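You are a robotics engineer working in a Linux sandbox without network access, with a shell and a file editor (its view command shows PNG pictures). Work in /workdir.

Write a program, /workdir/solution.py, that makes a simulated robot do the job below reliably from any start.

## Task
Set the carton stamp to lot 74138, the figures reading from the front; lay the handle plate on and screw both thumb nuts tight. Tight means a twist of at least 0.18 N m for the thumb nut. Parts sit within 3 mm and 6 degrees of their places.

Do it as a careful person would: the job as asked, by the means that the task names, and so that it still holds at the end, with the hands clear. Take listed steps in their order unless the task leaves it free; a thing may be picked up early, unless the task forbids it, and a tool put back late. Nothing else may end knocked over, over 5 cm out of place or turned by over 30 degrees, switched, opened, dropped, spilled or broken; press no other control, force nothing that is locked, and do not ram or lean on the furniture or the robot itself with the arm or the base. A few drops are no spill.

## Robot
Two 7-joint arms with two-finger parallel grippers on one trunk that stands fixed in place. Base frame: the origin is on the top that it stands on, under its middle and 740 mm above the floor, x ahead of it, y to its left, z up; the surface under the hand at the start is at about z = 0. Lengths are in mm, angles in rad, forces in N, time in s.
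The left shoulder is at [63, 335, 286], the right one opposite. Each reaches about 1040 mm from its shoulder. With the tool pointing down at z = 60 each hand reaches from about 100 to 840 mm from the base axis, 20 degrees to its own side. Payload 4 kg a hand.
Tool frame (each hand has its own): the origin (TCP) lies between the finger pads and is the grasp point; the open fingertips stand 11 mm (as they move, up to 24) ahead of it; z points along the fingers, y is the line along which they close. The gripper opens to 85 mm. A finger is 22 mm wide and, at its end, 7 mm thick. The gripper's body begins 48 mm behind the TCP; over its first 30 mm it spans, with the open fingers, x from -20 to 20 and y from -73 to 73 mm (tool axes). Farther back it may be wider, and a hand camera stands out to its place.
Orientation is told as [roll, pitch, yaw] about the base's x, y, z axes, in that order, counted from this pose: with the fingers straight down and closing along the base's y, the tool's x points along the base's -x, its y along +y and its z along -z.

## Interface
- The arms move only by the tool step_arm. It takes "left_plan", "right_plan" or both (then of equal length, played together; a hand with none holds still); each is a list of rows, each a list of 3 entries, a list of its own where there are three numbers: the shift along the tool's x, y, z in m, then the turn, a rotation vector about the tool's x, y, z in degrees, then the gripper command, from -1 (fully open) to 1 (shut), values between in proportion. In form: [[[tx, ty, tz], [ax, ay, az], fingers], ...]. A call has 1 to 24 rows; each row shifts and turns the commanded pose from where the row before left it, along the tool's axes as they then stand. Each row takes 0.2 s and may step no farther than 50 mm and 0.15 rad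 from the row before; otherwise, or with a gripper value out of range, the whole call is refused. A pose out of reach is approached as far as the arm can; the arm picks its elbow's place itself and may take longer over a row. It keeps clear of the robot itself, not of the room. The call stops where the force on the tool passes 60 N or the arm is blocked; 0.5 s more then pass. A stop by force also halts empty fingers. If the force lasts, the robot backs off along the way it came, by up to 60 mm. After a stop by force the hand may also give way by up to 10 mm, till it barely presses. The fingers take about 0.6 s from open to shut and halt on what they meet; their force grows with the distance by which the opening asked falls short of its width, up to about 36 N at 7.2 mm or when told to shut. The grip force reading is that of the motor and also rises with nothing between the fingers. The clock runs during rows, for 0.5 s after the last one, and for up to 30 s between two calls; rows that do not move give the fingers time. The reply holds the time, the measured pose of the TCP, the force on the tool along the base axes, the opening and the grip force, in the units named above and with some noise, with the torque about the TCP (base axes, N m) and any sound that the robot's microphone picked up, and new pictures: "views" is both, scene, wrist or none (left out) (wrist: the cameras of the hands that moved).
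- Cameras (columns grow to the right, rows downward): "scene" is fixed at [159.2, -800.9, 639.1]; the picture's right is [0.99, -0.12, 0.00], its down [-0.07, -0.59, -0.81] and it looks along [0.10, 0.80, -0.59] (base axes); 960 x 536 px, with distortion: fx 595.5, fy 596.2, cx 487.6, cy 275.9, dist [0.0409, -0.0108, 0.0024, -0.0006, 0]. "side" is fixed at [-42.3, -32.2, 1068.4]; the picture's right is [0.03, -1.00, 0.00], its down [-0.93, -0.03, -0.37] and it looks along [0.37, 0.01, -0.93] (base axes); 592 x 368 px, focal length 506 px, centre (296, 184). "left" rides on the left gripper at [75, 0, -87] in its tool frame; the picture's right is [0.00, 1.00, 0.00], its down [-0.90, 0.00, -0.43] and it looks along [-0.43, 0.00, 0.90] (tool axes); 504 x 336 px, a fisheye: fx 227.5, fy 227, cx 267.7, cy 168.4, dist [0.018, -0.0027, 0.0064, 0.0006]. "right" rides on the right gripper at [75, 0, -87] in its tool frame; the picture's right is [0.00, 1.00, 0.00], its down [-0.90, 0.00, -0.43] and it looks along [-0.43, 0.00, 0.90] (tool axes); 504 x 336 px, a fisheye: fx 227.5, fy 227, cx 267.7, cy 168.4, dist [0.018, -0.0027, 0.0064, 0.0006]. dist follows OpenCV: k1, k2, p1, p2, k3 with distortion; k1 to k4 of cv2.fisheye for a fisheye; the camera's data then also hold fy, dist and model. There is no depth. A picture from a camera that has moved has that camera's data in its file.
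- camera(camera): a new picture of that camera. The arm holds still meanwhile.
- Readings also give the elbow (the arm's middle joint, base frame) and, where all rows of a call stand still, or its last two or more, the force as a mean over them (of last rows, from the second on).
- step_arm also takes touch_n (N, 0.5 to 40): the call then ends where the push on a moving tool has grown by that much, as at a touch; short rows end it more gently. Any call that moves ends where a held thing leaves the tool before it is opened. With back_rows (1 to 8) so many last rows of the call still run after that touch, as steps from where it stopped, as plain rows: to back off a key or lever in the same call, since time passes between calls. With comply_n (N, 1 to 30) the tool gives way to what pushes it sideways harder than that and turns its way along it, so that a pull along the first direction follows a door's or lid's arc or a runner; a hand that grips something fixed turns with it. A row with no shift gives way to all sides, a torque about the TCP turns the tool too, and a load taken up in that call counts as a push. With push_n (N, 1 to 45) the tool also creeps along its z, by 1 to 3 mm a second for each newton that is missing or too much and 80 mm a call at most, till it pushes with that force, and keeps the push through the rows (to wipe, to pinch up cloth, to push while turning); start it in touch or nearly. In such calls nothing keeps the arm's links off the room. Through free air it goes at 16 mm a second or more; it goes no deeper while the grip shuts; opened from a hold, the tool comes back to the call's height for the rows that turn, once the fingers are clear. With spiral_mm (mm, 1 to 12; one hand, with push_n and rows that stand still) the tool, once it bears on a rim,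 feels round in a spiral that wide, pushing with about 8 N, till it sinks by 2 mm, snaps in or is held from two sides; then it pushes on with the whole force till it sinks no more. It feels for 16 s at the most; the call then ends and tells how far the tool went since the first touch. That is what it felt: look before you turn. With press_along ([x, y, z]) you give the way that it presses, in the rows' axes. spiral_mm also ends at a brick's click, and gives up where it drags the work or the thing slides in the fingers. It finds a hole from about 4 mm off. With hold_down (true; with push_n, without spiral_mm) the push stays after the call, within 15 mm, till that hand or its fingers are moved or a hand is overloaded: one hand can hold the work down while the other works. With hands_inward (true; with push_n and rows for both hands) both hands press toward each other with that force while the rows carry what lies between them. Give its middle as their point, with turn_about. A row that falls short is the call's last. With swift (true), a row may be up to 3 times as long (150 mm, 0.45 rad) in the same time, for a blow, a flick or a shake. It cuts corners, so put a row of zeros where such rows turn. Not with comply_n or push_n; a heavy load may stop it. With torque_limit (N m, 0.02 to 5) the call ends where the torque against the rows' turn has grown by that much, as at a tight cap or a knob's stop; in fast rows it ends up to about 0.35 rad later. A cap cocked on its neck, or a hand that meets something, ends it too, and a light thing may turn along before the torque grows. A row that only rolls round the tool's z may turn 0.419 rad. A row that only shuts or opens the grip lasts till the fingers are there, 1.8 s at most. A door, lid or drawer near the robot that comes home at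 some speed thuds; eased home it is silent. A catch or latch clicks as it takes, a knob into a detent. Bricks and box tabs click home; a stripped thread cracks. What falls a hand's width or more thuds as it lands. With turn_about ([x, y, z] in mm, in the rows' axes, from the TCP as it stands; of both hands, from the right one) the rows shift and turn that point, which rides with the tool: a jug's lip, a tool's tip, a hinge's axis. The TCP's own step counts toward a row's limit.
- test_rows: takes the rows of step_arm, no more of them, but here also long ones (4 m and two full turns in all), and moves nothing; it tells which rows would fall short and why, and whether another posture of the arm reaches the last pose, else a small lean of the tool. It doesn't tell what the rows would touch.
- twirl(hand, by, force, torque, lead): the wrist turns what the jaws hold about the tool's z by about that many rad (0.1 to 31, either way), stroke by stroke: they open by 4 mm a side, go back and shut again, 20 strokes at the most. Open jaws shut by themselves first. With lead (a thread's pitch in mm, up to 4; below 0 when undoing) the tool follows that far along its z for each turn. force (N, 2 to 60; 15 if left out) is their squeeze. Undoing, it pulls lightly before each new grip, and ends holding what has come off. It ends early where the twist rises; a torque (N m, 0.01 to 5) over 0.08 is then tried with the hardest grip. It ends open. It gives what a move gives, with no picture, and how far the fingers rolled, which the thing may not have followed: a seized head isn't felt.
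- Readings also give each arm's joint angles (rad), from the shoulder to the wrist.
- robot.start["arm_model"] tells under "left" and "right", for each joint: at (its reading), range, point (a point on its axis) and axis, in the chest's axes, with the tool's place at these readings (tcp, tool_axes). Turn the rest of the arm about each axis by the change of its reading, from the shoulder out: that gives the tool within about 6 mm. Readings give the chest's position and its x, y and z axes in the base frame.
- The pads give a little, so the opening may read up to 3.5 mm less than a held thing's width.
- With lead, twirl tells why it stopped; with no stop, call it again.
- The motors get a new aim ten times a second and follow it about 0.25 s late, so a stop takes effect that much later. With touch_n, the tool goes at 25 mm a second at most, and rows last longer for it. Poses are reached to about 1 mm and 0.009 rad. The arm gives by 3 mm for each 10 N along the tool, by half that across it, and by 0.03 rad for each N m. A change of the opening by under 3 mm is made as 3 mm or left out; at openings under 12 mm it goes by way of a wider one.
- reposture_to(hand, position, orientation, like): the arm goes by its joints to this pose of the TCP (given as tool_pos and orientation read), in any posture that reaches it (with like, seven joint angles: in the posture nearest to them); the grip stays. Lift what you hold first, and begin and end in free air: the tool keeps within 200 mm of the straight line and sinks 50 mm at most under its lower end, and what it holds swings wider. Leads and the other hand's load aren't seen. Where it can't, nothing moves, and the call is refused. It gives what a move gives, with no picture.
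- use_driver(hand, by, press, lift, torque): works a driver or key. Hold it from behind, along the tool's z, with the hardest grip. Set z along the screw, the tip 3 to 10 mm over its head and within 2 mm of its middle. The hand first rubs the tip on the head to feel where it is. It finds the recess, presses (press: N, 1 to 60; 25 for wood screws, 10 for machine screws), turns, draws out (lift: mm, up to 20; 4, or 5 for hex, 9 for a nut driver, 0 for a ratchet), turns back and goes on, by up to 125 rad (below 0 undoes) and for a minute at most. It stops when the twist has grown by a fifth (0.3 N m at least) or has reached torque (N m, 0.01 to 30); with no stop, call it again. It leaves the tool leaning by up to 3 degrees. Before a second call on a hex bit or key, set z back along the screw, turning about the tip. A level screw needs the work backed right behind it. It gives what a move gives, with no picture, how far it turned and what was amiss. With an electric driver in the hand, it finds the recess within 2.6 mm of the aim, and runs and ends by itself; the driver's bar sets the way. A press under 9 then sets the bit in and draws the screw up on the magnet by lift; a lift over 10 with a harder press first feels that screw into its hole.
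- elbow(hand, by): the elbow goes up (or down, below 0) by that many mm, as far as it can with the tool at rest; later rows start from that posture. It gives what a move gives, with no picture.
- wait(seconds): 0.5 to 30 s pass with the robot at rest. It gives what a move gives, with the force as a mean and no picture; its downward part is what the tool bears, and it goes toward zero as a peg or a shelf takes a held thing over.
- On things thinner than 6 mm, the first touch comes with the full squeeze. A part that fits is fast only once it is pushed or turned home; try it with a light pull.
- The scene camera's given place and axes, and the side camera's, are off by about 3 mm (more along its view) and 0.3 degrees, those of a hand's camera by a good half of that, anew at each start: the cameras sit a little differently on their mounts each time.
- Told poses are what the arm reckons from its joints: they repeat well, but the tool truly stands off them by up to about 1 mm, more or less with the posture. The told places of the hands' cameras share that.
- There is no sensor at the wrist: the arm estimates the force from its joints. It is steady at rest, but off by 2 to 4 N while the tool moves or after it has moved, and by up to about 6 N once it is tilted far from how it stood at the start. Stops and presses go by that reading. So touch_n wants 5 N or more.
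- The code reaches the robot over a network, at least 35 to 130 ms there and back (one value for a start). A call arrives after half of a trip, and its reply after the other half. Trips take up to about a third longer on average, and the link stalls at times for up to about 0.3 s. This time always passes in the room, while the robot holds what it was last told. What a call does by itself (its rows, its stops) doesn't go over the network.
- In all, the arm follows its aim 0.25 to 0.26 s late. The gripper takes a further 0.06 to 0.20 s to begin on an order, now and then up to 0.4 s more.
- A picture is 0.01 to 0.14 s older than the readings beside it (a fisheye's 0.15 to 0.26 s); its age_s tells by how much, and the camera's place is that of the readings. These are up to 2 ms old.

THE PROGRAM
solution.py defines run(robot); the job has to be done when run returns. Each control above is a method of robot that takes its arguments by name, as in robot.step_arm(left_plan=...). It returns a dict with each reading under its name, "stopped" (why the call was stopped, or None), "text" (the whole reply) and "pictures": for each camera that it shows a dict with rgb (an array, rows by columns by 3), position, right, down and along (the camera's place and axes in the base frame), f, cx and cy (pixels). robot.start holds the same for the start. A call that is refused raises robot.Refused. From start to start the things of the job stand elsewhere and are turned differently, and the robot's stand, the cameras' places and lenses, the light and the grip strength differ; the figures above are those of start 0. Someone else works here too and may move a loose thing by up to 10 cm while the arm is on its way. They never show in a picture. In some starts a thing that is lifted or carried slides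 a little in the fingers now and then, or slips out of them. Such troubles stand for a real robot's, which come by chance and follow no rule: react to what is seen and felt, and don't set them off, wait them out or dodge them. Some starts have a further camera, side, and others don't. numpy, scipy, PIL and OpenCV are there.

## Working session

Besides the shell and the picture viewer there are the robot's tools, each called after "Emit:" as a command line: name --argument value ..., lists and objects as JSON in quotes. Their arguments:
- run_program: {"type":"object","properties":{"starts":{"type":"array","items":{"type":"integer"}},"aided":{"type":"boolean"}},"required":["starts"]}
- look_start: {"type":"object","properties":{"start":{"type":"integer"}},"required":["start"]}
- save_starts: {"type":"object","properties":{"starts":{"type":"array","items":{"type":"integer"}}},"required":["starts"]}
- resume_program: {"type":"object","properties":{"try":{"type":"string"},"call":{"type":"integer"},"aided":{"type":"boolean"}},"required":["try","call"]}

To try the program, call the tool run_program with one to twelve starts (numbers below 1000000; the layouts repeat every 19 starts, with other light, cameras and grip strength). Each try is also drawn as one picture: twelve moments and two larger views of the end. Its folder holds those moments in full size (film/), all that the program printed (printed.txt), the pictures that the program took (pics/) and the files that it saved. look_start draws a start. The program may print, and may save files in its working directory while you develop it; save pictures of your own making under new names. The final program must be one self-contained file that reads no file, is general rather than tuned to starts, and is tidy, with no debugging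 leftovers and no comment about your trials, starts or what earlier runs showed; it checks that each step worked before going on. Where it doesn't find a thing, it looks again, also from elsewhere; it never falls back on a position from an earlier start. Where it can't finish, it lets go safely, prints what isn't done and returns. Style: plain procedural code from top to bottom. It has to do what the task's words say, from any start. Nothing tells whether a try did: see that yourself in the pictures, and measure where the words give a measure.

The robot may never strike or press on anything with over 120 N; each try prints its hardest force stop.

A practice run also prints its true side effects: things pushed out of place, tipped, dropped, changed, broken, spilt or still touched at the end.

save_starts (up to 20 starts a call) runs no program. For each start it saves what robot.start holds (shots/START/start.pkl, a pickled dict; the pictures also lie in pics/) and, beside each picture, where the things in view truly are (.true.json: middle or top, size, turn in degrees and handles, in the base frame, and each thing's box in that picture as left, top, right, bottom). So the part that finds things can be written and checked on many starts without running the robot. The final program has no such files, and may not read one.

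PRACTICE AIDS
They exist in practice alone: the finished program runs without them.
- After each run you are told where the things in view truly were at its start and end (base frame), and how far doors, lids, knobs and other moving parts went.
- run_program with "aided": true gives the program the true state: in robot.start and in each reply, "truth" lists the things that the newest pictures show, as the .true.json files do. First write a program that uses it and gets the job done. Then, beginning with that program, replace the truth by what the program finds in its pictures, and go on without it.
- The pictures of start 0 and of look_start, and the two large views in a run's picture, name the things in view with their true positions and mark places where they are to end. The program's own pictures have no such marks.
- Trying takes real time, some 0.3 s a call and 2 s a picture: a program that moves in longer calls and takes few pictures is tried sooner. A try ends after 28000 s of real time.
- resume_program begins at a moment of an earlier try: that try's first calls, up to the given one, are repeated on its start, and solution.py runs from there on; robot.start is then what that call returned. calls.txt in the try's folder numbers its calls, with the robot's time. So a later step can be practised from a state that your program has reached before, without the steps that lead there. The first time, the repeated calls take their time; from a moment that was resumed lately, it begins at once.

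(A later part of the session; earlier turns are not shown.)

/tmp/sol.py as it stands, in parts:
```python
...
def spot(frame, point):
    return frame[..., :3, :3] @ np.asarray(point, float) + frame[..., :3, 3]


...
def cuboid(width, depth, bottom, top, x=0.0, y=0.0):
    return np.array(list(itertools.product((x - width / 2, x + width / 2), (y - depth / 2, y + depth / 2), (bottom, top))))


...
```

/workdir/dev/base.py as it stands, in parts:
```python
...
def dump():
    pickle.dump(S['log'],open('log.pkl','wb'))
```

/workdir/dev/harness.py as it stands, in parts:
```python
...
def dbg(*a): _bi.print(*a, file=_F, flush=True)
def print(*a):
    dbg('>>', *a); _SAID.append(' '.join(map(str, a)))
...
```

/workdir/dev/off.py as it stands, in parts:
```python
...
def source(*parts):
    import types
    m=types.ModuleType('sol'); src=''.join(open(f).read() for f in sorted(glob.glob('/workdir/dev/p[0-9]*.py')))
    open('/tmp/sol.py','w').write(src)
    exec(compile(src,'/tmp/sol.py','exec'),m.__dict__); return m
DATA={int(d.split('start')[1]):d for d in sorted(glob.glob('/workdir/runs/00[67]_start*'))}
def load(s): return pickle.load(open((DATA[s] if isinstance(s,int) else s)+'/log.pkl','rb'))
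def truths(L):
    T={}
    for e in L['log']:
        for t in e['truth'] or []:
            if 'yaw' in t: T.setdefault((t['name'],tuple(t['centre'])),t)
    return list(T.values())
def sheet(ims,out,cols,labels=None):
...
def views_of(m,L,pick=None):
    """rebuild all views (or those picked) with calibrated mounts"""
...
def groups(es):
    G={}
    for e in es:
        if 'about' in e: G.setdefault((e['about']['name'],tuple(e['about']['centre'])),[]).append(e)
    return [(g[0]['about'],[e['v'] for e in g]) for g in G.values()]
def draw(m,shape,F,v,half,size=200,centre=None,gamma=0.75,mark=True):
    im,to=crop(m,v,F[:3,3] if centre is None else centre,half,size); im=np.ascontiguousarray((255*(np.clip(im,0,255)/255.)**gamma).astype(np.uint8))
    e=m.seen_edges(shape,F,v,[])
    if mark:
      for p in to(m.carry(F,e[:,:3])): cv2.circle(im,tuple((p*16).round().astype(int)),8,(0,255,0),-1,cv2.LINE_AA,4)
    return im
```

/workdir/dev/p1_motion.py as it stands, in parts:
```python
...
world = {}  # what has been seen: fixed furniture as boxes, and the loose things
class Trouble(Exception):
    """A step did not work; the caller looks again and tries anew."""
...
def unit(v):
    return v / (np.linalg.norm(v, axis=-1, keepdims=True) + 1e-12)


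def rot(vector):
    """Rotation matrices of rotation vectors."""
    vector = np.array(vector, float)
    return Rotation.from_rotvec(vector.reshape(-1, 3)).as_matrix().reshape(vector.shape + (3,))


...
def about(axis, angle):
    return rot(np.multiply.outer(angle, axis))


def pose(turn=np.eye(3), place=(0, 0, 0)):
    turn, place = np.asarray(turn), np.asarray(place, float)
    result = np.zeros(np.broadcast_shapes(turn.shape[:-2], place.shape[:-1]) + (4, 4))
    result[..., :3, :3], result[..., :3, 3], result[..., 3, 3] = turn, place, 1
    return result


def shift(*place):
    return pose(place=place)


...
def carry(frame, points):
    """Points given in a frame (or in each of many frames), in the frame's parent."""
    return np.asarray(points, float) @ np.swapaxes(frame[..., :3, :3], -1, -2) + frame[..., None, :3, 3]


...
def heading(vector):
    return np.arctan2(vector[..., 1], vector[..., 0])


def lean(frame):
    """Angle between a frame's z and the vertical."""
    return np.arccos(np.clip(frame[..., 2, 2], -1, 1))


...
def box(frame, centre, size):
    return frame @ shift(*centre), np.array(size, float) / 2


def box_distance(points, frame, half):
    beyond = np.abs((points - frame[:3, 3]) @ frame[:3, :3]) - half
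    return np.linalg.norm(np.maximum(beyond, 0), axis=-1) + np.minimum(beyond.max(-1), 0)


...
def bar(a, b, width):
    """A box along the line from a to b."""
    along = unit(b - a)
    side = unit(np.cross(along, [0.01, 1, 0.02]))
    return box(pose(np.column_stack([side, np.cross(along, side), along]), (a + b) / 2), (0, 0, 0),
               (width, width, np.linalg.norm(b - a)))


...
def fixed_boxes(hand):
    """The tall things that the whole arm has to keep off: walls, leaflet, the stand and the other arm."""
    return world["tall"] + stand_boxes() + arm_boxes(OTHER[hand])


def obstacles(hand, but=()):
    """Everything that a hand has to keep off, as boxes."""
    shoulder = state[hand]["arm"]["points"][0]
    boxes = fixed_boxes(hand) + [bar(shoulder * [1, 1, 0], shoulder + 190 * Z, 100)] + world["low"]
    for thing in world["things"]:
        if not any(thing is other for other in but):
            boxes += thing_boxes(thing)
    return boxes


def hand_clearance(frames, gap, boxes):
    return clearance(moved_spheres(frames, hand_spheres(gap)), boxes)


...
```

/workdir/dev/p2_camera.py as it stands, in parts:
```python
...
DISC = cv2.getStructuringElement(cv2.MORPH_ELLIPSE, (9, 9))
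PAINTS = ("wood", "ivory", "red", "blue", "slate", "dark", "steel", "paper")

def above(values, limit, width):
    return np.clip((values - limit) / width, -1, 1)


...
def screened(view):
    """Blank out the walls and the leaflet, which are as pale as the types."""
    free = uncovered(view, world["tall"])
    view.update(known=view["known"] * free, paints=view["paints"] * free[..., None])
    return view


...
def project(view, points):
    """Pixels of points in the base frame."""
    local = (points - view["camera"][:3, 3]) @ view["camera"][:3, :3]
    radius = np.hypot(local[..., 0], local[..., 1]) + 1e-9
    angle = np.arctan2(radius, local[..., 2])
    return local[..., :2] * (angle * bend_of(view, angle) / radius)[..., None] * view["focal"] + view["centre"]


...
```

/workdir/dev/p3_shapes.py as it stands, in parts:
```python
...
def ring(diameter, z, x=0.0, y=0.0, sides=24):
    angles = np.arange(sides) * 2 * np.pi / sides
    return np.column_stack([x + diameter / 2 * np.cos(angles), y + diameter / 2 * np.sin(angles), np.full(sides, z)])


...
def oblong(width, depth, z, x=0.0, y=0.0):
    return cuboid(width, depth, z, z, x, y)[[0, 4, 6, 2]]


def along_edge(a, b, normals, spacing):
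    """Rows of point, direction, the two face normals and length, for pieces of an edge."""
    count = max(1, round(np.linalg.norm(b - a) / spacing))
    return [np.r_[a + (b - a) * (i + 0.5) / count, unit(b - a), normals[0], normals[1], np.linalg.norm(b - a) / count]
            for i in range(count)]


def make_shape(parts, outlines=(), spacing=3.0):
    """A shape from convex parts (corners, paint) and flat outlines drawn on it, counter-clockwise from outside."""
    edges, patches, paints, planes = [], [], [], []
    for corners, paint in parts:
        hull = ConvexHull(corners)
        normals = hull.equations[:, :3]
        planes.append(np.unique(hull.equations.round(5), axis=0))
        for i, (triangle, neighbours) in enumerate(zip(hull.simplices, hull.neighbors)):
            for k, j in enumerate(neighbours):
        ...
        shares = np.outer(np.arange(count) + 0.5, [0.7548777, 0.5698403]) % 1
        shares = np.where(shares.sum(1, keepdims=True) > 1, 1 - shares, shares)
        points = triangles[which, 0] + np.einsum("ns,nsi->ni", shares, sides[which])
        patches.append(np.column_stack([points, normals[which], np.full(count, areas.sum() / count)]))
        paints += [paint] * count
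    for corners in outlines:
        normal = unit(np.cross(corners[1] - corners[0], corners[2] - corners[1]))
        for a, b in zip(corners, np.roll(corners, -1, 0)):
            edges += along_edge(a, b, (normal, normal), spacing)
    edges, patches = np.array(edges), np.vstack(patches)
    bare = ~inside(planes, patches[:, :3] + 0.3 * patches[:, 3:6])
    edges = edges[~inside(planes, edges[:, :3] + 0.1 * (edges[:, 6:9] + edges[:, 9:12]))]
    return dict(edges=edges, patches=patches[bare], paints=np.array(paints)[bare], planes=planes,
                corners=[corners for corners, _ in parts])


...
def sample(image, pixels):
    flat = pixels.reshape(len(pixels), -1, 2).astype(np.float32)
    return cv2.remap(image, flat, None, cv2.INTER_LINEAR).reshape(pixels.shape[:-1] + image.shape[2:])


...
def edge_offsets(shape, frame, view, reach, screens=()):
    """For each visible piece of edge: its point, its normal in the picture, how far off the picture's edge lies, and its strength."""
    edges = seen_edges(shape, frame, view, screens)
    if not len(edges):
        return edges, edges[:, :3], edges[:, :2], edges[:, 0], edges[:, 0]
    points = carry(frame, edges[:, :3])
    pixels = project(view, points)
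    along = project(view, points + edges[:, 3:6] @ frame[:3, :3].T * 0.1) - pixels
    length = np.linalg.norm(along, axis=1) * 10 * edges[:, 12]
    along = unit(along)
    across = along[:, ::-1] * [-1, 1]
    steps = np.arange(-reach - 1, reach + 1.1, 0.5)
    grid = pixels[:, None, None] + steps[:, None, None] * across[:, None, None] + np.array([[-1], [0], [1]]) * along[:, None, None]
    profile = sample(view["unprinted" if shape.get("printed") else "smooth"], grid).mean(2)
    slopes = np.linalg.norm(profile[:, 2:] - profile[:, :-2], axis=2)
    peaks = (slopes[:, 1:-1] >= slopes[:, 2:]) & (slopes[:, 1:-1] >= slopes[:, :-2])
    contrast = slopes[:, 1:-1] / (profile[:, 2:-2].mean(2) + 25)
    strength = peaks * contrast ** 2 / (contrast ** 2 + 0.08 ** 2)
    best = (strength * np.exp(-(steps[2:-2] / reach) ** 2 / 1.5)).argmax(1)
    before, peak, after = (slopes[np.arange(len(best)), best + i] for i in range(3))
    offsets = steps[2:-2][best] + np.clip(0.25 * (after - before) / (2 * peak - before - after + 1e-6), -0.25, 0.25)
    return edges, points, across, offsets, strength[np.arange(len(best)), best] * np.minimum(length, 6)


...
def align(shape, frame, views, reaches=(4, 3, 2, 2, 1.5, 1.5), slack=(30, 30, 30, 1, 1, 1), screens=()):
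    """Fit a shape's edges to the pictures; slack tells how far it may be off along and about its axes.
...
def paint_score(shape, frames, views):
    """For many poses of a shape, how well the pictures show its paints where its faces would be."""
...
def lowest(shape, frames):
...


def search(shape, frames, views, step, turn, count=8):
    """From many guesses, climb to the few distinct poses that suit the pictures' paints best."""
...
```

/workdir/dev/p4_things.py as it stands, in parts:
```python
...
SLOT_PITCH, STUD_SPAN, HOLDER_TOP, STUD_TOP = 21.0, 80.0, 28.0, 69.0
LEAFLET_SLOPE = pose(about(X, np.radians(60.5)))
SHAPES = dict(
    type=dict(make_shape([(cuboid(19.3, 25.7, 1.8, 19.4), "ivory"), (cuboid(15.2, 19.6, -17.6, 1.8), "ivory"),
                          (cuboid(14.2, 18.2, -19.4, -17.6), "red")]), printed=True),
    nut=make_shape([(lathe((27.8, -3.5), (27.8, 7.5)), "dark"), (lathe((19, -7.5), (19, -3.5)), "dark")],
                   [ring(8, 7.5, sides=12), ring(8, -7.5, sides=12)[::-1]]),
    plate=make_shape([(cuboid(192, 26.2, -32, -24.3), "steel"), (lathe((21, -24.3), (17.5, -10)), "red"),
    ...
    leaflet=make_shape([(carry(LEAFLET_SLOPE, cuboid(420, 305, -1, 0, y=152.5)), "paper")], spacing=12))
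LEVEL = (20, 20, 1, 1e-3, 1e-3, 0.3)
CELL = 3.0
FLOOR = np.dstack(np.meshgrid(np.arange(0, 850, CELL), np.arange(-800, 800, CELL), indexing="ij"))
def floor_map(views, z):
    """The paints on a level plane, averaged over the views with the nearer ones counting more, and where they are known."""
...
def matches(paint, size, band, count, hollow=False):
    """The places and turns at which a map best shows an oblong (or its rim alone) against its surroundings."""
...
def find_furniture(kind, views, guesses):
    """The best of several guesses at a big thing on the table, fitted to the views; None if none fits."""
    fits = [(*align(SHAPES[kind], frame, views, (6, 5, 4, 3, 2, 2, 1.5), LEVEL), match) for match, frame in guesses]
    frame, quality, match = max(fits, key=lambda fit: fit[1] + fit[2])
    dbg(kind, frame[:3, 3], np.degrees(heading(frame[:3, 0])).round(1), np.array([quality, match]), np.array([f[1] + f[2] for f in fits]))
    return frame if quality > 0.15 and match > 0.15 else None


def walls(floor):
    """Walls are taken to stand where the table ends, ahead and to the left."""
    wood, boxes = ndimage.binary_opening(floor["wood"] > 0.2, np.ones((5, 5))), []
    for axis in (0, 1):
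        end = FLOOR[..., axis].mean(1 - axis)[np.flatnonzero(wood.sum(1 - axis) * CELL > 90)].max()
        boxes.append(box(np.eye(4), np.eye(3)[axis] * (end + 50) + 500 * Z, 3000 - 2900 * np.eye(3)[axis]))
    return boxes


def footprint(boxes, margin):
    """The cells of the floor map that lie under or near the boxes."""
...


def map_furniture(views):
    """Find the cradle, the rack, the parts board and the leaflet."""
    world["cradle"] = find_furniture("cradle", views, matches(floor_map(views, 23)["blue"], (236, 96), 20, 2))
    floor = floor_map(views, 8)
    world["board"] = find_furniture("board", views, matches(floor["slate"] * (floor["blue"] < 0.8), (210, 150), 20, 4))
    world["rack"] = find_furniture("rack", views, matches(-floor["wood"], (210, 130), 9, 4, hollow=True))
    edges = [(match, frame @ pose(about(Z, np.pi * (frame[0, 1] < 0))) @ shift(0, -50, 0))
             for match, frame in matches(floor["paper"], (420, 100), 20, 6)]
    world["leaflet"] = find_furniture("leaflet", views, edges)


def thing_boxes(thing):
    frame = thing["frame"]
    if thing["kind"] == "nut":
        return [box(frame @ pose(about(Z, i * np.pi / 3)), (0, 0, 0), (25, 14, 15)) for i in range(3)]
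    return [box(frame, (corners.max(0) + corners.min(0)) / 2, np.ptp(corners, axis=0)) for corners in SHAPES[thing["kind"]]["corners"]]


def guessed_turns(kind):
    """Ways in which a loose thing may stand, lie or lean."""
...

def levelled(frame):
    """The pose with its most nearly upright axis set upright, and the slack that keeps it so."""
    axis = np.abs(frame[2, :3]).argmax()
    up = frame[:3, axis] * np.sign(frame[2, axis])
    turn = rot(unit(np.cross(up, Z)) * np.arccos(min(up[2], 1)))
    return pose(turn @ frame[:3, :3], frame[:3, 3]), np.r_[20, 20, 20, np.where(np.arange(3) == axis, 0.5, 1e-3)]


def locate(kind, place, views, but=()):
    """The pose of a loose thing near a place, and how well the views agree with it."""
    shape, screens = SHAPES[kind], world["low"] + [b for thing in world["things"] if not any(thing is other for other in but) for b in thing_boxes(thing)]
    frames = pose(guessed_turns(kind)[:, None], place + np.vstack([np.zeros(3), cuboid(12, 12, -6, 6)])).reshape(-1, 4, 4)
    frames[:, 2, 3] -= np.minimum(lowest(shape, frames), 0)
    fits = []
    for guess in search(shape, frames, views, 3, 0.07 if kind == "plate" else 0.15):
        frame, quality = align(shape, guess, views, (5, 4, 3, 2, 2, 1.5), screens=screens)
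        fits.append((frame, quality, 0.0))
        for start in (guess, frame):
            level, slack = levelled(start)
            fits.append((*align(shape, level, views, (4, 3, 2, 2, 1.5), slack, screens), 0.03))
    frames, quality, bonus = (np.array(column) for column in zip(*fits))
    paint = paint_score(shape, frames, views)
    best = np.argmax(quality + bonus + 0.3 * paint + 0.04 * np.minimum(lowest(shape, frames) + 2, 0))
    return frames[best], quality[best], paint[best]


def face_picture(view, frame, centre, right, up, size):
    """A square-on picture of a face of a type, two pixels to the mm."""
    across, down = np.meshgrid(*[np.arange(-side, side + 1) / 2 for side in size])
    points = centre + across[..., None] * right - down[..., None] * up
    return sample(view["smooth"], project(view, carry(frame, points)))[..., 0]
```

View /workdir/v1.png

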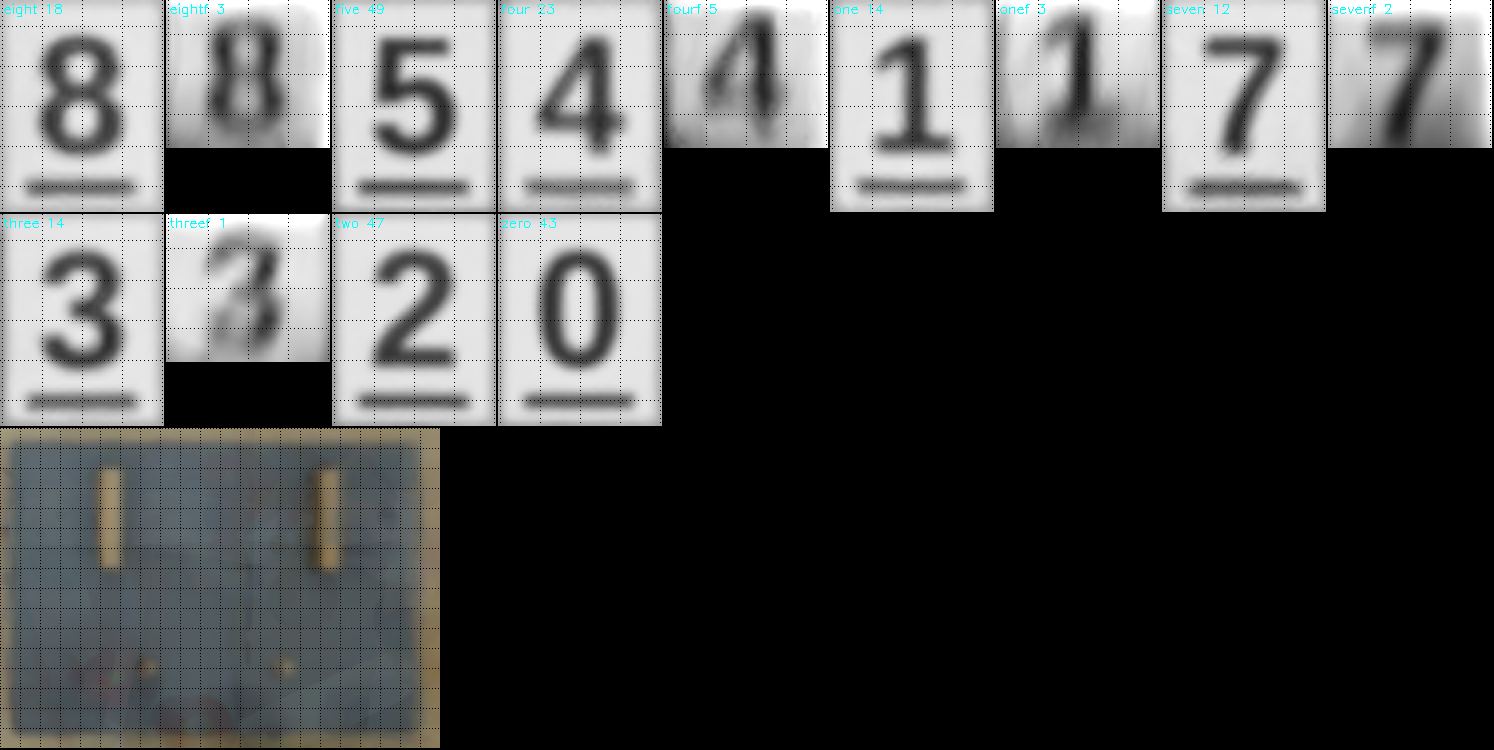

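```bash
cd /workdir; python - <<'E'
s=open('dev/p2_camera.py').read()
s=s.replace('"dark", "steel", "paper")','"dark", "bore", "steel", "paper")')
s=s.replace('''                steel=[''','''                bore=[above(cv2.morphologyEx(light, cv2.MORPH_BLACKHAT, np.ones((17, 17), np.uint8)), 0.3, 0.3), above(-light, 0.7, 0.3)],
                steel=[''')
open('dev/p2_camera.py','w').write(s)
s=open('dev/p3_shapes.py').read()
s=s.replace('''    profile = sample(view["unprinted" if shape.get("printed") else "smooth"], grid).mean(2)
''','''    printed = edges[:, 2, None, None] > shape.get("print_above", np.inf)
    profile = np.where(printed, sample(view["unprinted"], grid).mean(2), sample(view["smooth"], grid).mean(2))
''')
s=s.replace("def make_shape(parts, outlines=(), spacing=3.0):","def make_shape(parts, outlines=(), spacing=3.0, outline_paint=None):")
s=s.replace('''            edges += along_edge(a, b, (normal, normal), spacing)
''','''            edges += along_edge(a, b, (normal, normal), spacing)
            if outline_paint:
                patches.append(np.r_[(a + corners.mean(0)) / 2, normal, 25])
                paints.append(outline_paint)
''')
open('dev/p3_shapes.py','w').write(s)
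s=open('dev/p4_things.py').read()
s=s.replace("printed=True)","print_above=2)").replace("ring(8, -7.5, sides=12)[::-1]]),",'ring(8, -7.5, sides=12)[::-1]], outline_paint="bore"),')
a=s.index('def levelled')
s=s[:a]+'''def levelled(frame):
    """The pose with its most nearly upright axis set upright, and the slack that keeps it so and at its height."""
    upright = np.arange(3) == np.abs(frame[2, :3]).argmax()
    up = frame[:3, :3] @ upright * np.sign(frame[2, :3] @ upright)
    turn = rot(unit(np.cross(up, Z)) * np.arccos(min(up[2], 1)))
    return pose(turn @ frame[:3, :3], frame[:3, 3]), np.r_[np.where(upright, 0.15, 20), np.where(upright, 0.5, 1e-3)]


def supports(place, radius):
    """The heights at which a thing could rest at that place."""
    found = [(box_distance(np.r_[place[:2], frame[2, 3]], frame, half * [1, 1, 100]), frame[2, 3] + half[2]) for frame, half in world["low"]]
    return {round(top, 1) for distance, top in found if distance < radius} | ({0} if min(found)[0] > -radius else set())


def boxes_of(but=()):
    """The low furniture and the loose things as boxes."""
    return world["low"] + [part for thing in world["things"] if not any(thing is other for other in but) for part in thing_boxes(thing)]


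def refit(kind, guesses, views, but=()):
    """Fit a loose thing's edges from each guess, both freely and resting level: the best pose and its quality."""
    shape, fits = SHAPES[kind], []
    screens = [(frame, half) for frame, half in boxes_of(but) if box_distance(guesses[0][:3, 3], frame, half) < 150]
    for guess in guesses:
        fits.append((*align(shape, guess, views, (5, 4, 3, 2, 2, 1.5), screens=screens), 0.0))
        level, slack = levelled(guess)
        for height in supports(level[:3, 3], 60 if kind == "plate" else 8):
            rise = height - lowest(shape, level)
            if abs(rise) < 8:
                fits.append((*align(shape, shift(0, 0, rise) @ level, views, (4, 3, 2, 2, 1.5), slack, screens), 0.05))
    frames, quality, bonus = (np.array(column) for column in zip(*fits))
    best = np.argmax(quality + bonus + 0.3 * paint_score(shape, frames, views) + 0.04 * np.minimum(lowest(shape, frames) + 1.5, 0))
    return frames[best], quality[best]


def locate(kind, place, views, but=()):
    """The pose of a loose thing near a place, and how well the views agree with it."""
    shape = SHAPES[kind]
    offsets = np.array(list(itertools.product((-6, 0, 6), repeat=3)))[::1 if kind == "nut" else 2]
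    frames = pose(guessed_turns(kind)[:, None], place + offsets).reshape(-1, 4, 4)
    frames[:, 2, 3] -= np.minimum(lowest(shape, frames), 0)
    return refit(kind, search(shape, frames, views, 3, 0.07 if kind == "plate" else 0.15), views, but)


def figure_picture(strokes):
    """A type's top as it should look, two pixels to the mm."""
    picture = np.zeros((22 * 8 + 4, 15 * 8 + 4), np.float32)
    for line, width in [(line, 17) for line in strokes] + [([(-6.3, -10.2), (6.3, -10.2)], 9)]:
        cv2.polylines(picture, [(np.array(line) * [8, -8] + [62, 82]).astype(np.int32)], False, 1, width)
    return -cv2.GaussianBlur(picture, (0, 0), 5)[2::4, 2::4]


def read_figure(frame, views):
    """The figure on a type's top (None if it is unclear), and the type's pose with y toward the figure's head."""
    across, down = np.meshgrid(np.arange(-19, 20) / 2, np.arange(-24, 29) / 2)
    face = np.dstack([across, -down, np.full(across.shape, 19.4)])
    frames, scores, weight = (frame, frame @ pose(about(Z, np.pi))), np.zeros((2, len(FIGURES))), 1e-6
    for view in views:
        sight = view["camera"][:3, 3] - frame[:3, 3]
        worth = max(unit(sight) @ frame[:3, 2] - 0.3, 0) * (170 / np.linalg.norm(sight)) ** 2
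        if worth and sample(view["open"], project(view, carry(frame, face))).min() > 0.9:
            weight += worth
            for i, turned in enumerate(frames):
                seen = np.log(sample(view["smooth"], project(view, carry(turned, face))).sum(2) + 20)
                ink = -cv2.morphologyEx(seen, cv2.MORPH_BLACKHAT, np.ones((9, 9), np.uint8))
                scores[i] += [worth * cv2.matchTemplate(ink, figure_picture(strokes), cv2.TM_CCOEFF_NORMED).max() for strokes in FIGURES.values()]
    turn, index = np.unravel_index(scores.argmax(), scores.shape)
    second, best = np.sort(scores.ravel())[-2:] / weight
    dbg("figure", list(FIGURES)[index], np.array([best, second, weight]))
    return list(FIGURES)[index] if best > 0.66 and best > second + 0.04 and weight > 0.15 else None, frames[turn]


'''
s=s.replace('''LEVEL = (20''','''FIGURES = {  # the middle lines of the printed strokes
    "0": [[(0, 7.6), (-2.6, 6.5), (-3.6, 3), (-3.6, -0.5), (-2.6, -4), (0, -5), (2.6, -4), (3.6, -0.5), (3.6, 3), (2.6, 6.5), (0, 7.6)]],
    "1": [[(-3.3, 5), (0.5, 7.6), (0.5, -4.7)], [(-3.8, -4.7), (4.2, -4.7)]],
    "2": [[(-3.6, 5), (-2.3, 7), (0, 7.6), (2.6, 6.8), (3.5, 4.5), (2, 2), (-2, -1.5), (-3.7, -4.7), (4, -4.7)]],
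    "3": [[(-3.5, 5.2), (-2, 7.2), (0, 7.6), (2.6, 7), (3.5, 4.7), (2.3, 2.3), (-0.5, 1.5)],
          [(-0.5, 1.5), (2.7, 0.6), (3.9, -2), (2.7, -4.4), (0, -5), (-2.4, -4.4), (-3.7, -2.5)]],
    "4": [[(2.4, -5.2), (2.4, 7.8), (-4.3, -1.9), (4.6, -1.9)]],
    "5": [[(3.5, 7.5), (-2.9, 7.5), (-3.3, 1.6), (0.5, 3.2), (3, 2), (3.9, -1), (2.8, -4.2), (0, -5), (-2.3, -4.4), (-3.6, -2.6)]],
    "7": [[(-4, 7.5), (4, 7.5), (0.5, 1.5), (-1, -5.2)]],
    "8": [[(0, 1.6), (-2.7, 2.6), (-3.5, 5), (-2.4, 7.1), (0, 7.7), (2.4, 7.1), (3.5, 5), (2.7, 2.6), (0, 1.6)],
          [(0, 1.6), (-3, 0.5), (-3.9, -2), (-2.7, -4.4), (0, -5.1), (2.7, -4.4), (3.9, -2), (3, 0.5), (0, 1.6)]]}
LEVEL = (20''')
a=s.index('def map_furniture'); b=s.index('def thing_boxes')
s=s[:a]+'''def facing_paint(frame, points, paint, views):
    """Of a pose and its half turn, the one that has the points on that paint."""
    frames = (frame, frame @ pose(about(Z, np.pi)))
    return max(frames, key=lambda turned: sum(sample(view["paints"], project(view, carry(turned, points)))[:, PAINTS.index(paint)].sum() for view in views))


def map_furniture(views):
    """Find the cradle with the holder, the rack, the parts board and the leaflet, and note them as obstacles."""
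    floor = floor_map(views, 8)
    cradle = find_furniture("cradle", views, matches(floor_map(views, 23)["blue"], (236, 96), 20, 2))
    board = find_furniture("board", views, matches(floor["slate"] * (floor["blue"] < 0.8), (210, 150), 20, 4))
    rack = find_furniture("rack", views, matches(-floor["wood"], (210, 130), 9, 4, hollow=True))
    leaflet = find_furniture("leaflet", views, [(match, frame @ pose(about(Z, np.pi * (frame[0, 1] < 0))) @ shift(0, -50, 0))
                                                for match, frame in matches(floor["paper"], (420, 100), 20, 6)])
    holder = max((align(SHAPES["holder"], cradle @ shift(x, y, HOLDER_TOP), views, (3, 2, 2, 1.5), LEVEL)
                  for x, y in itertools.product((-4, 0, 4), repeat=2)), key=lambda fit: fit[1])[0]
    holder[2, 3] = HOLDER_TOP
    holder = facing_paint(holder, oblong(12, 1, 0, y=-15), "red", views)
    board = facing_paint(board, oblong(110, 36, 18, y=35), "wood", views)
    board[2, 3] = rack[2, 3] = 0
    world.update(holder=holder, rack=rack)
    world["tall"] = [box(leaflet @ LEAFLET_SLOPE, (0, 153, -10), (426, 312, 26)), box(leaflet, (0, 140, 60), (426, 120, 120))]
    world["tall"] += walls(floor_map(views, 0))
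    world["low"] = [box(holder, (0, 0, -16.5), (236, 96, 23)), box(holder, (0, 0, -8), (192, 36, 16)),
                    box(rack, (0, 0, 4), (210, 130, 8)), box(rack, (0, 0, 11), (192, 112, 22)), box(rack, (0, 0, 5.6), (170, 90, 11.2)),
                    box(board, (0, 0, 4), (210, 150, 8))]
    for side in (1, -1):
        world["low"] += [box(holder, (side * STUD_SPAN, 0, 20.5), (7, 7, 41)), box(board, (side * 55, 35, 9), (10, 50, 18)),
                         box(board, (side * 35, -40, 9), (6, 6, 18))]
    for view in views:
        screened(view)


'''+s[b:]
s=s.replace('''    return frame if quality > 0.15 and match > 0.15 else None''','''    if quality < 0.25 or match < 0.2:
        raise Trouble(f"the {kind} is not found")
    return frame''').replace("fitted to the views; None if none fits.","fitted to the views.")
s=s.replace("(end + 50)","(end + 40)")
open('dev/p4_things.py','w').write(s)
s=open('dev/p1_motion.py').read()
a=s.index('    boxes = fixed_boxes(hand) + [bar(shoulder'); b=s.index('def hand_clearance')
s=s[:a]+'''    return fixed_boxes(hand) + [bar(shoulder * [1, 1, 0], shoulder + 190 * Z, 100)] + boxes_of(but)


'''+s[b:]
open('dev/p1_motion.py','w').write(s)
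E
cat > /tmp/t.py <<'E'
import sys,time; sys.path.insert(0,'dev')
from off import *
m=source(); D=[]; m.dbg=lambda *a:D.append(a)
rng=np.random.default_rng(1); R=[];ims=[];lab=[]
N=dict(seven='7',four='4',one='1',three='3',eight='8')
for s in list(DATA)[int(sys.argv[1])::2]:
    L=load(s); es=views_of(m,L); vs=[e['v'] for e in es[:5]]
    m.map_furniture(vs); W=m.world
    for t,vs in groups(es):
        kind={'f':'type','h':'plate'}.get(t['name'][0],'nut' if 'nut' in t['name'] else None)
        if not kind: print(s,'holder',W['holder'][:2,3]-t['centre'][:2],np.degrees(m.heading(W['holder'][:3,0])).round(1)); continue
        vs=[m.screened(v) for v in vs]; t0=time.time()
        F,q=m.locate(kind,np.array(t['centre'])+rng.normal(size=3)*4,vs)
        err=F[:3,3]-t['centre']; tl=np.degrees(m.lean(F)); fig=None;sc=0
        if kind=='type': fig,F=m.read_figure(F,vs); sc=D[-1][2]
        R.append((s,kind,t,F,q,sc,[m.align(m.SHAPES[kind],F,[v],(1.5,),screens=m.world['low'])[1] for v in vs],m.paint_score(m.SHAPES[kind],F[None],vs)[0]))
        dy=(np.degrees(m.heading(F[:3,0]))-t['yaw']+180)%360-180
        if np.abs(err).max()>1.9 or abs(tl-t['tilt'])>4 or (kind=='type' and ((t['tilt']==0 and (abs(dy)>2 or not fig)) or fig not in(None,N[t['name'].split()[1]]))):
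            print(s,t['name'],t['tilt'],f"{tl:.0f} dy{dy:.0f}",err,f"q{q:.2f} n{len(vs)} {time.time()-t0:.1f}s",fig,sc)
            ims+=[draw(m,m.SHAPES[kind],F,v,34,150) for v in vs];lab+=[f"{s} {t['name'][6:]}"]*len(vs)
pickle.dump((R,ims,lab),open(f'/tmp/r{sys.argv[1]}.pkl','wb'))
E
cat > /tmp/u.py <<'E'
import sys; sys.path.insert(0,'dev')
from off import *
R=[];I=[];B=[]
for i in(0,1):
    r,a,b=pickle.load(open(f'/tmp/r{i}.pkl','rb'));R+=r;I+=a;B+=b
for kind in('type','nut','plate'):
    x=[r for r in R if r[1]==kind]; print(kind,len(x),'err',np.std([r[3][:3,3]-r[2]['centre'] for r in x],0),'q',np.percentile([r[4] for r in x],[0,10,50]),'minq',np.percentile([min(r[6]) for r in x],[0,10,50]),'paint',np.percentile([r[7] for r in x],[0,10,50]))
x=np.array([r[5] for r in R if r[1]=='type' and r[2]['tilt']==0]);print(np.percentile(x[:,0],[0,10,50]),np.percentile(x[:,0]-x[:,1],[0,10,50]))
print(np.array([r[5] for r in R if r[1]=='type' and r[2]['tilt']>0 and r[5][2]>.02]).T)
if I: sheet(I,'v1.png',9,B)
E
export OMP_NUM_THREADS=1 OPENBLAS_NUM_THREADS=1; python /tmp/t.py 0 > /tmp/o0 2>&1 & python /tmp/t.py 1 > /tmp/o1 2>&1; wait; cat /tmp/o0 /tmp/o1; python /tmp/u.py
```

```text
0 holder [-0.12 -0.45] -90.0
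0 figure eight type 0 0 dy0 [ 1.93 -0.2  -0.39] q0.57 n2 0.7s 8 [0.95 0.83 1.14]
1 holder [0.14 0.79] -90.5
11 holder [-1.07 -1.09] -90.1
11 figure eight type 0 5 dy2 [ 2.56  0.21 -4.45] q0.49 n2 0.6s 8 [0.94 0.84 1.16]
11 figure three type 0 0 dy-0 [-0.87 -0.43 -2.55] q0.47 n2 0.6s 3 [0.96 0.84 1.16]
14 holder [-0.12  1.25] -90.1
3 holder [-0.77  0.42] -90.1
5 holder [-1.32  1.52] -89.9
7 holder [-0.09  1.56] -90.1
2 holder [-1.38  0.18] -90.0
2 figure seven type 0 1 dy-0 [-0.86 -0.9  -2.07] q0.52 n2 0.5s 7 [0.94 0.67 1.15]
10 holder [-1.01  0.88] -90.1
12 holder [-0.76  1.29] -90.1
15 holder [ 0.33 -0.26] -90.3
4 holder [-1.81  2.46] -90.0
4 figure three type 90 90 dy157 [0.04 1.01 2.06] q0.34 n3 0.7s None [0.53 0.46 0.36]
4 figure seven type 0 1 dy-0 [ 2.88 -1.17 -2.62] q0.46 n2 0.6s 7 [0.77 0.62 1.14]
6 holder [-0.33  2.37] -90.5
9 holder [-1.    3.86] -89.9
9 figure eight type 0 0 dy0 [ 0.29 -0.49 -3.6 ] q0.33 n2 0.6s 8 [0.93 0.83 1.15]
9 figure seven type 81 90 dy-3 [ 0.91  0.69 -0.15] q0.34 n3 0.7s 7 [0.76 0.59 0.34]
type 68 err [0.76 0.61 0.98] q [0.33 0.39 0.47] minq [0.12 0.3  0.39] paint [-0.03  0.27  0.32]
nut 28 err [0.57 0.41 0.47] q [0.39 0.43 0.57] minq [0.12 0.3  0.48] paint [0.6  0.8  0.99]
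plate 14 err [0.5  0.47 0.54] q [0.47 0.49 0.55] minq [0.26 0.42 0.52] paint [0.09 0.22 0.54]
[0.77 0.91 0.93] [0.09 0.1  0.23]
[[0.73 0.86 0.75 0.82 0.77 0.85 0.65 0.87 0.92 0.71 0.9  0.93 0.9  0.53 0.77 0.76]
 [0.69 0.76 0.74 0.63 0.76 0.73 0.55 0.79 0.68 0.48 0.78 0.67 0.81 0.46 0.41 0.59]
 [0.09 0.17 0.19 0.15 0.15 0.25 0.03 0.18 1.28 0.07 0.25 1.15 1.33 0.36 0.14 0.34]]
```

View /workdir/v1.png

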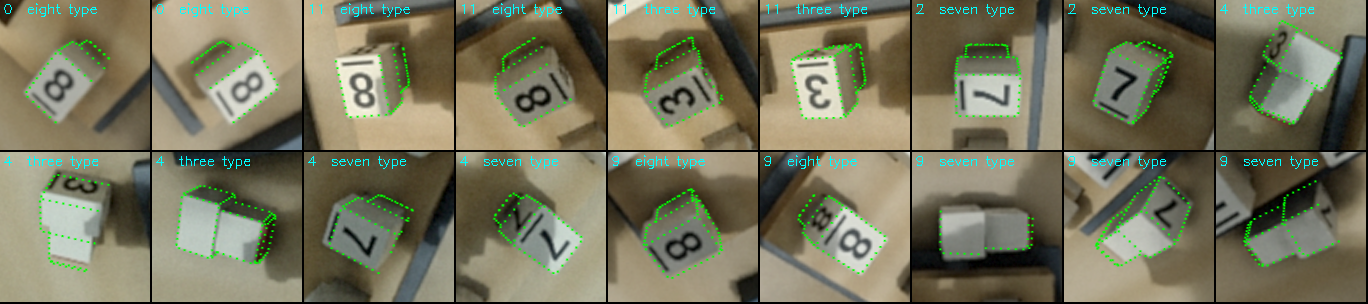

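```bash
cd /workdir; python - <<'E'
s=open('dev/p4_things.py').read()
a=s.index('    for guess in guesses:\n        fits.append((*align(shape, guess, views, (5'); b=s.index('    frames, quality, bonus')
s=s[:a]+'''    for guess in guesses:
        fits.append((*align(shape, guess, views, (5, 4, 3, 2, 2, 1.5), screens=screens), 0.0))
        for level, slack in (levelled(guess), levelled(fits[-1][0])):
            for height in supports(level[:3, 3], 60 if kind == "plate" else 8):
                rise = height - lowest(shape, level)
                if abs(rise) < 8:
                    fit = align(shape, shift(0, 0, rise) @ level, views, (4, 3, 2, 2, 1.5), slack, screens)
                    fits.append((*fit, 0.13 if kind == "type" and level[2, 2] > 0.9 else 0.05))
'''+s[b:]
a=s.index('def figure_picture')
s=s[:a]+'''def showing(views, place, count=3):
    """The nearest views in which a place can be seen."""
    views = [view for view in views if sample(view["known"], project(view, place + cuboid(20, 20, 0, 0))).mean() > 0.7]
    return sorted(views, key=lambda view: np.linalg.norm(view["camera"][:3, 3] - place))[:count]


def sightings(kind, views, but=(), near=None):
    """Things of a kind that the views show and that are not yet known, the clearest first."""
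    paints, size, heights, sunk = dict(type=(("ivory", "red"), 20, (20, 39, 50), 15), nut=(("dark", "bore"), 24, (15, 23), 8),
                                       plate=(("red",), 28, (22, 45, 66), 10))[kind]
    spots, found = [], []
    for z in heights:
        floor = floor_map(views, z)
        for paint in paints:
            width = 8 if paint == "bore" else 15 if (kind, paint) == ("type", "red") else size
            spots += [(match, frame[:3, 3] + (z - sunk) * Z) for match, frame in matches(floor[paint], (width, width), 10, 40)]
    taken = [part for thing in world["things"] if not any(thing is other for other in but) for part in thing_boxes(thing)]
    taken += world["tall"] + world["clutter"] + [box(world["holder"], (0, 0, 0), (192, 40, 60))]
    tried = []
    for match, place in sorted(spots, key=lambda spot: -spot[0]):
        if match < 0.22 or len(tried) > 20 or (near is not None and np.linalg.norm((place - near)[:2]) > 150):
            continue
        if min(box_distance(place, *part) for part in taken) < 5 or any(np.linalg.norm(place - other) < 17 for other in tried):
            continue
        tried.append(place)
        seeing = showing(views, place)
        if seeing:
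            frame, quality = locate(kind, place, seeing, but)
            paint = paint_score(SHAPES[kind], frame[None], seeing)[0]
            if min(box_distance(frame[:3, 3], *part) for part in taken) > 3:
                found.append(dict(kind=kind, frame=frame, score=quality + 0.5 * match, dbg=(match, quality, paint)))
                taken += thing_boxes(found[-1]) * int(quality > 0.3)
    return sorted(found, key=lambda thing: -thing["score"])


'''+s[a:]
s=s.replace('''    frames = pose(guessed_turns(kind)[:, None], place + offsets).reshape(-1, 4, 4)
''','''    frames = pose(guessed_turns(kind)[:, None], place + offsets).reshape(-1, 4, 4) @ shift(0, 0, -14 * (kind == "plate"))
''')
s=s.replace('''    for view in views:
        screened(view)
''','''    for view in views:
        screened(view)
    world["clutter"] = clutter(views)
    world["low"] += world["clutter"]
''')
s=s.replace('''def facing_paint''','''def clutter(views):
    """Boxes round whatever else lies on the table."""
    floor = floor_map(views, 30)
    other = floor["known"] & (floor["wood"] < -0.5) & ~footprint(world["low"] + world["tall"], 35) & (FLOOR[..., 0] > 60)
    labels, count = ndimage.label(ndimage.binary_opening(other, np.ones((15, 15))))
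    cells = [FLOOR[labels == i + 1] for i in range(count)]
    oblongs = [cv2.minAreaRect(part.astype(np.float32)) for part in cells]
    return [box(pose(about(Z, np.radians(angle)), (*centre, 40)), (0, 0, 0), (*size, 80)) for centre, size, angle in oblongs]


def facing_paint''')
open('dev/p4_things.py','w').write(s)
E
cat > /tmp/t2.py <<'E'
import sys,time; sys.path.insert(0,'dev')
from off import *
m=source(); D=[]; m.dbg=lambda *a:D.append(a)
for s in list(DATA)[int(sys.argv[1])::2]:
    L=load(s); es=views_of(m,L,lambda i,e:i<5); vs=[e['v'] for e in es[:5]]
    m.map_furniture(vs); W=m.world; t0=time.time()
    T=truths(dict(log=L['log'][:5]))
    P={'type':[t['centre'] for t in T if t['name'].startswith('fig')]+list(m.carry(W['rack'],[(-75,35,31),(75,35,31),(-25,-35,31)])),'nut':[t['centre'] for t in T if 'nut' in t['name']],'plate':[t['centre'] for t in T if 'plate' in t['name']]}
    print(s,'clutter',[(b[0][:2,3].round(),(b[1][:2]*2).round()) for b in W['clutter']])
    for kind,n in(('plate',1),('nut',2),('type',8)):
        f=m.sightings(kind,vs); out=[]
        for k,t in enumerate(f):
            d=np.linalg.norm(np.array(P[kind])-t['frame'][:3,3],axis=1).min()
            if d>5 or k>=n-1: out.append(f"{k}:{'ok' if d<5 else f'X{d:.0f}'}{t['frame'][:3,3].round() if d>5 else ''}{np.array(t['dbg'])}")
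        print('  ',kind,len(f),*out[:4]); W['things']+=f[:n]
    print('   time',round(time.time()-t0))
E
export OMP_NUM_THREADS=1 OPENBLAS_NUM_THREADS=1; python /tmp/t2.py 0 > /tmp/o0 2>&1 & python /tmp/t2.py 1 > /tmp/o1 2>&1; wait; cat /tmp/o0 /tmp/o1
```

```text
0 clutter [(array([ 320., -648.]), array([243., 207.]))]
   plate 1 0:ok[0.74 0.45 0.39]
   nut 16 1:X507[360. 340.  11.][ 0.64  0.5  -0.26] 2:ok[0.65 0.46 0.76] 3:X366[286. 183.  14.][ 0.44  0.54 -0.38] 4:X511[313. 339.  14.][ 0.68  0.42 -0.11]
   type 12 7:ok[0.61 0.49 0.65] 8:X77[275. 326.  41.][ 0.4   0.49 -0.43] 9:X967[ 369. -811.   19.][ 0.44  0.33 -0.14] 10:X978[ 190. -816.   19.][0.52 0.29 0.09]
   time 28
1 clutter [(array([ 266., -684.]), array([231., 201.]))]
   plate 4 0:ok[0.77 0.72 0.67] 1:X556[146. 136.  36.][ 0.25  0.19 -0.35] 2:X549[140. 127.  34.][ 0.28  0.16 -0.34] 3:X558[151. 139.  50.][ 0.24  0.18 -0.34]
   nut 16 1:X215[263. -66.  11.][0.48 0.76 0.05] 2:ok[0.57 0.7  1.08] 3:X369[251.  90.  10.][ 0.27  0.53 -0.65] 4:X376[307.  89.  12.][ 0.28  0.47 -0.6 ]
   type 13 7:ok[ 0.77  0.33 -0.13] 8:X23[336.  97.  21.][0.38 0.34 0.01] 9:X495[ 173. -379.   19.][0.33 0.25 0.03] 10:X33[352. 201.  19.][ 0.29  0.22 -0.03]
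   time 25
11 clutter [(array([ 268., -592.]), array([231., 201.])), (array([ 244., -767.]), array([66., 57.])), (array([ 332., -766.]), array([69., 51.]))]
   plate 2 0:X7[ 345. -216.   16.][0.7  0.49 0.19] 1:X607[  21. -729.   54.][0.33 0.34 0.02]
   nut 13 1:ok[0.71 0.54 0.92] 2:X557[239. 384.  14.][ 0.39  0.53 -0.19] 3:X541[326. 383.  13.][ 0.35  0.45 -0.29] 4:X556[282. 392.  14.][ 0.35  0.41 -0.33]
   type 16 7:ok[0.72 0.47 0.38] 8:X19[334. 370.  35.][0.35 0.49 0.08] 9:X1006[ 167. -793.   13.][ 0.33  0.49 -0.32] 10:X971[ 144. -755.   25.][ 0.35  0.32 -0.02]
   time 25
14 clutter [(array([ 316., -708.]), array([183., 207.]))]
   plate 4 0:ok[0.74 0.63 0.84] 1:X659[412. 308.  39.][ 0.27  0.12 -0.5 ] 2:X647[410. 296.  48.][ 0.24  0.11 -0.5 ] 3:X682[416. 330.  16.][ 0.3   0.06 -0.55]
   nut 13 1:X450[365. 162.  14.][ 0.38  0.65 -0.58] 2:ok[0.74 0.46 0.88] 3:X525[278. 220.  14.][ 0.45  0.53 -0.36] 4:X471[278. 163.  14.][ 0.43  0.54 -0.05]
   type 12 7:X317[ 424. -281.   19.][ 0.44  0.33 -0.14] 8:X41[292.  41.  27.][ 0.4   0.27 -0.36] 9:X41[292.  41.  19.][ 0.35  0.29 -0.37] 10:X505[ 390. -480.   23.][ 0.33  0.24 -0.07]
   time 27
3 clutter [(array([ 267., -686.]), array([228., 204.]))]
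   plate 1 0:ok[0.77 0.62 0.56]
   nut 13 0:X8[ 226. -435.    9.][0.7  0.68 1.16] 1:X203[260. -61.  16.][0.47 0.65 0.15] 2:ok[0.65 0.47 0.77] 3:X100[ 325. -276.   11.][ 0.38  0.56 -0.08]
   type 11 4:X11[250. 157.  41.][0.72 0.49 0.47] 5:X11[370.  70.  19.][0.61 0.44 0.63] 7:X12[305. 331.  19.][0.65 0.34 0.55] 8:X48[338. 217.  21.][ 0.33  0.23 -0.27]
   time 27
5 clutter [(array([ 266., -686.]), array([228., 201.]))]
   plate 1 0:ok[0.77 0.53 0.16]
   nut 17 1:ok[0.32 0.59 1.24] 2:X442[349. 116.   7.][ 0.61  0.38 -0.  ] 3:X68[ 316. -402.    8.][0.37 0.49 0.23] 4:X475[226. 161.  18.][ 0.4   0.43 -0.41]
   type 11 0:X7[236. 355.  19.][0.74 0.75 0.43] 3:X485[ 321. -377.   11.][0.5  0.76 0.18] 6:X11[316. 211.  41.][0.8  0.37 0.37] 7:ok[0.54 0.41 0.45]
   time 27
7 clutter [(array([ 117., -768.]), array([63., 54.])), (array([ 318., -593.]), array([234., 204.])), (array([ 291., -767.]), array([66., 60.])), (array([ 378., -767.]), array([66., 54.]))]
   plate 1 0:ok[0.71 0.63 0.51]
   nut 18 1:ok[0.72 0.61 0.9 ] 2:X462[278. 273.  14.][ 0.47  0.49 -0.21] 3:X558[279. 370.  14.][ 0.3   0.56 -0.16] 4:X508[279. 320.  14.][ 0.3   0.52 -0.14]
   type 12 2:X8[301. 310.  39.][0.83 0.72 0.43] 7:X6[210. 164.  15.][0.65 0.41 0.59] 8:X907[ 197. -744.   42.][0.39 0.31 0.06] 9:X966[ 196. -803.   13.][ 0.39  0.31 -0.11]
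   time 25
2 clutter [(array([ 214., -648.]), array([243., 201.]))]
   plate 4 0:ok[0.69 0.59 0.33] 1:X623[194. 430.  41.][ 0.28  0.18 -0.56] 2:X623[198. 431.  60.][ 0.26  0.18 -0.53] 3:X609[195. 417.  16.][ 0.32  0.11 -0.54]
   nut 15 1:X612[200. 430.  14.][ 0.65  0.47 -0.47] 2:ok[0.62 0.45 0.88] 3:X355[185. 164.  36.][ 0.55  0.41 -0.49] 4:X520[185. 334.  14.][ 0.56  0.36 -0.1 ]
   type 12 2:X7[193. 259.  26.][0.73 0.59 0.5 ] 6:X916[ 293. -804.   39.][ 0.33  0.63 -0.09] 7:ok[0.54 0.51 0.59] 8:X923[ 268. -812.   19.][0.38 0.41 0.17]
   time 26
10 clutter [(array([ 213., -732.]), array([135., 198.]))]
   plate 1 0:ok[0.76 0.56 0.48]
   nut 17 1:ok[0.68 0.69 0.8 ] 2:X495[180. 165.  17.][ 0.54  0.51 -0.46] 3:X500[245. 187.  31.][ 0.59  0.42 -0.23] 4:X400[190.  66.  25.][ 0.33  0.49 -0.55]
   type 11 0:X10[191.  62.  37.][0.75 0.95 0.49] 1:X10[192.  10.  39.][0.72 0.9  0.5 ] 2:X8[194. 114.  26.][0.75 0.87 0.42] 3:X10[268.  11.  41.][0.81 0.82 0.42]
   time 26
12 clutter [(array([ 214., -647.]), array([246., 201.]))]
   plate 1 0:ok[0.67 0.62 0.54]
   nut 19 1:ok[0.71 0.55 1.16] 2:X535[275. 339.  14.][0.68 0.49 0.  ] 3:X405[177. 199.  15.][ 0.54  0.52 -0.55] 4:X363[299. 165.   8.][0.57 0.45 0.11]
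   type 11 0:X11[264. 301.  24.][0.86 0.93 0.48] 6:X975[ 283. -815.   45.][0.43 0.64 0.5 ] 7:ok[0.75 0.42 0.36] 8:X7[305. 155.  19.][0.65 0.36 0.55]
   time 24
15 clutter [(array([ 213., -732.]), array([135., 198.]))]
   plate 1 0:ok[0.74 0.45 0.01]
   nut 17 1:ok[0.58 0.59 1.02] 2:X531[187. 146.  43.][ 0.5   0.44 -0.43] 3:X322[238. -56.  14.][0.51 0.41 0.2 ] 4:X318[282. -56.  14.][ 0.46  0.38 -0.15]
   type 9 1:X6[198.   9.  37.][0.78 0.84 0.48] 5:X7[216. -37.  26.][0.65 0.61 0.72] 7:ok[0.63 0.41 0.56] 8:X545[ 326. -571.   41.][ 0.43  0.21 -0.02]
   time 23
4 clutter [(array([ 214., -662.]), array([276., 201.]))]
   plate 1 0:ok[0.67 0.42 0.1 ]
   nut 15 1:X462[196. 208.  16.][ 0.57  0.41 -0.54] 2:X596[184. 342.  14.][ 0.57  0.41 -0.05] 3:X409[186. 155.  22.][ 0.57  0.38 -0.44] 4:X593[274. 338.   8.][0.61 0.32 0.19]
   type 11 0:X14[263. 301.  21.][0.82 0.93 0.49] 1:X7[194. 262.  26.][0.73 0.7  0.38] 7:ok[0.55 0.52 0.72] 8:X47[239. 342.  13.][ 0.29  0.57 -0.3 ]
   time 26
6 clutter [(array([ 316., -686.]), array([228., 207.]))]
   plate 6 0:ok[0.73 0.46 0.16] 1:X441[337. -50.  68.][0.29 0.57 0.43] 2:X689[482. 170.  30.][ 0.28  0.26 -0.25] 3:X35[ 258. -466.   47.][ 0.36  0.21 -0.13]
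   nut 9 0:X7[ 293. -237.    9.][0.55 0.68 1.23] 1:ok[0.54 0.64 1.06] 2:X506[277. 269.  14.][ 0.43  0.61 -0.1 ] 3:X454[277. 217.  14.][ 0.42  0.53 -0.18]
   type 13 3:X16[375. 109.  46.][0.69 0.63 0.49] 7:ok[0.55 0.45 0.54] 8:ok[ 0.83  0.27 -0.03] 9:ok[ 0.56  0.27 -0.01]
   time 29
9 clutter [(array([ 267., -647.]), array([246., 204.]))]
   plate 1 0:X7[ 333. -353.   43.][0.75 0.62 0.5 ]
   nut 15 0:X6[ 255. -253.   10.][0.46 0.57 1.23] 1:X5[ 364. -207.   11.][0.51 0.51 0.77] 2:X541[221. 314.  14.][ 0.55  0.47 -0.07] 3:X549[327. 339.   8.][0.66 0.38 0.09]
   type 14 0:X11[313. 307.  21.][0.83 0.79 0.58] 5:X28[223. 309.  50.][0.73 0.49 0.84] 7:X28[331. 334.  27.][ 0.39  0.48 -0.03] 8:X974[ 142. -809.   24.][0.48 0.38 0.04]
   time 20
```

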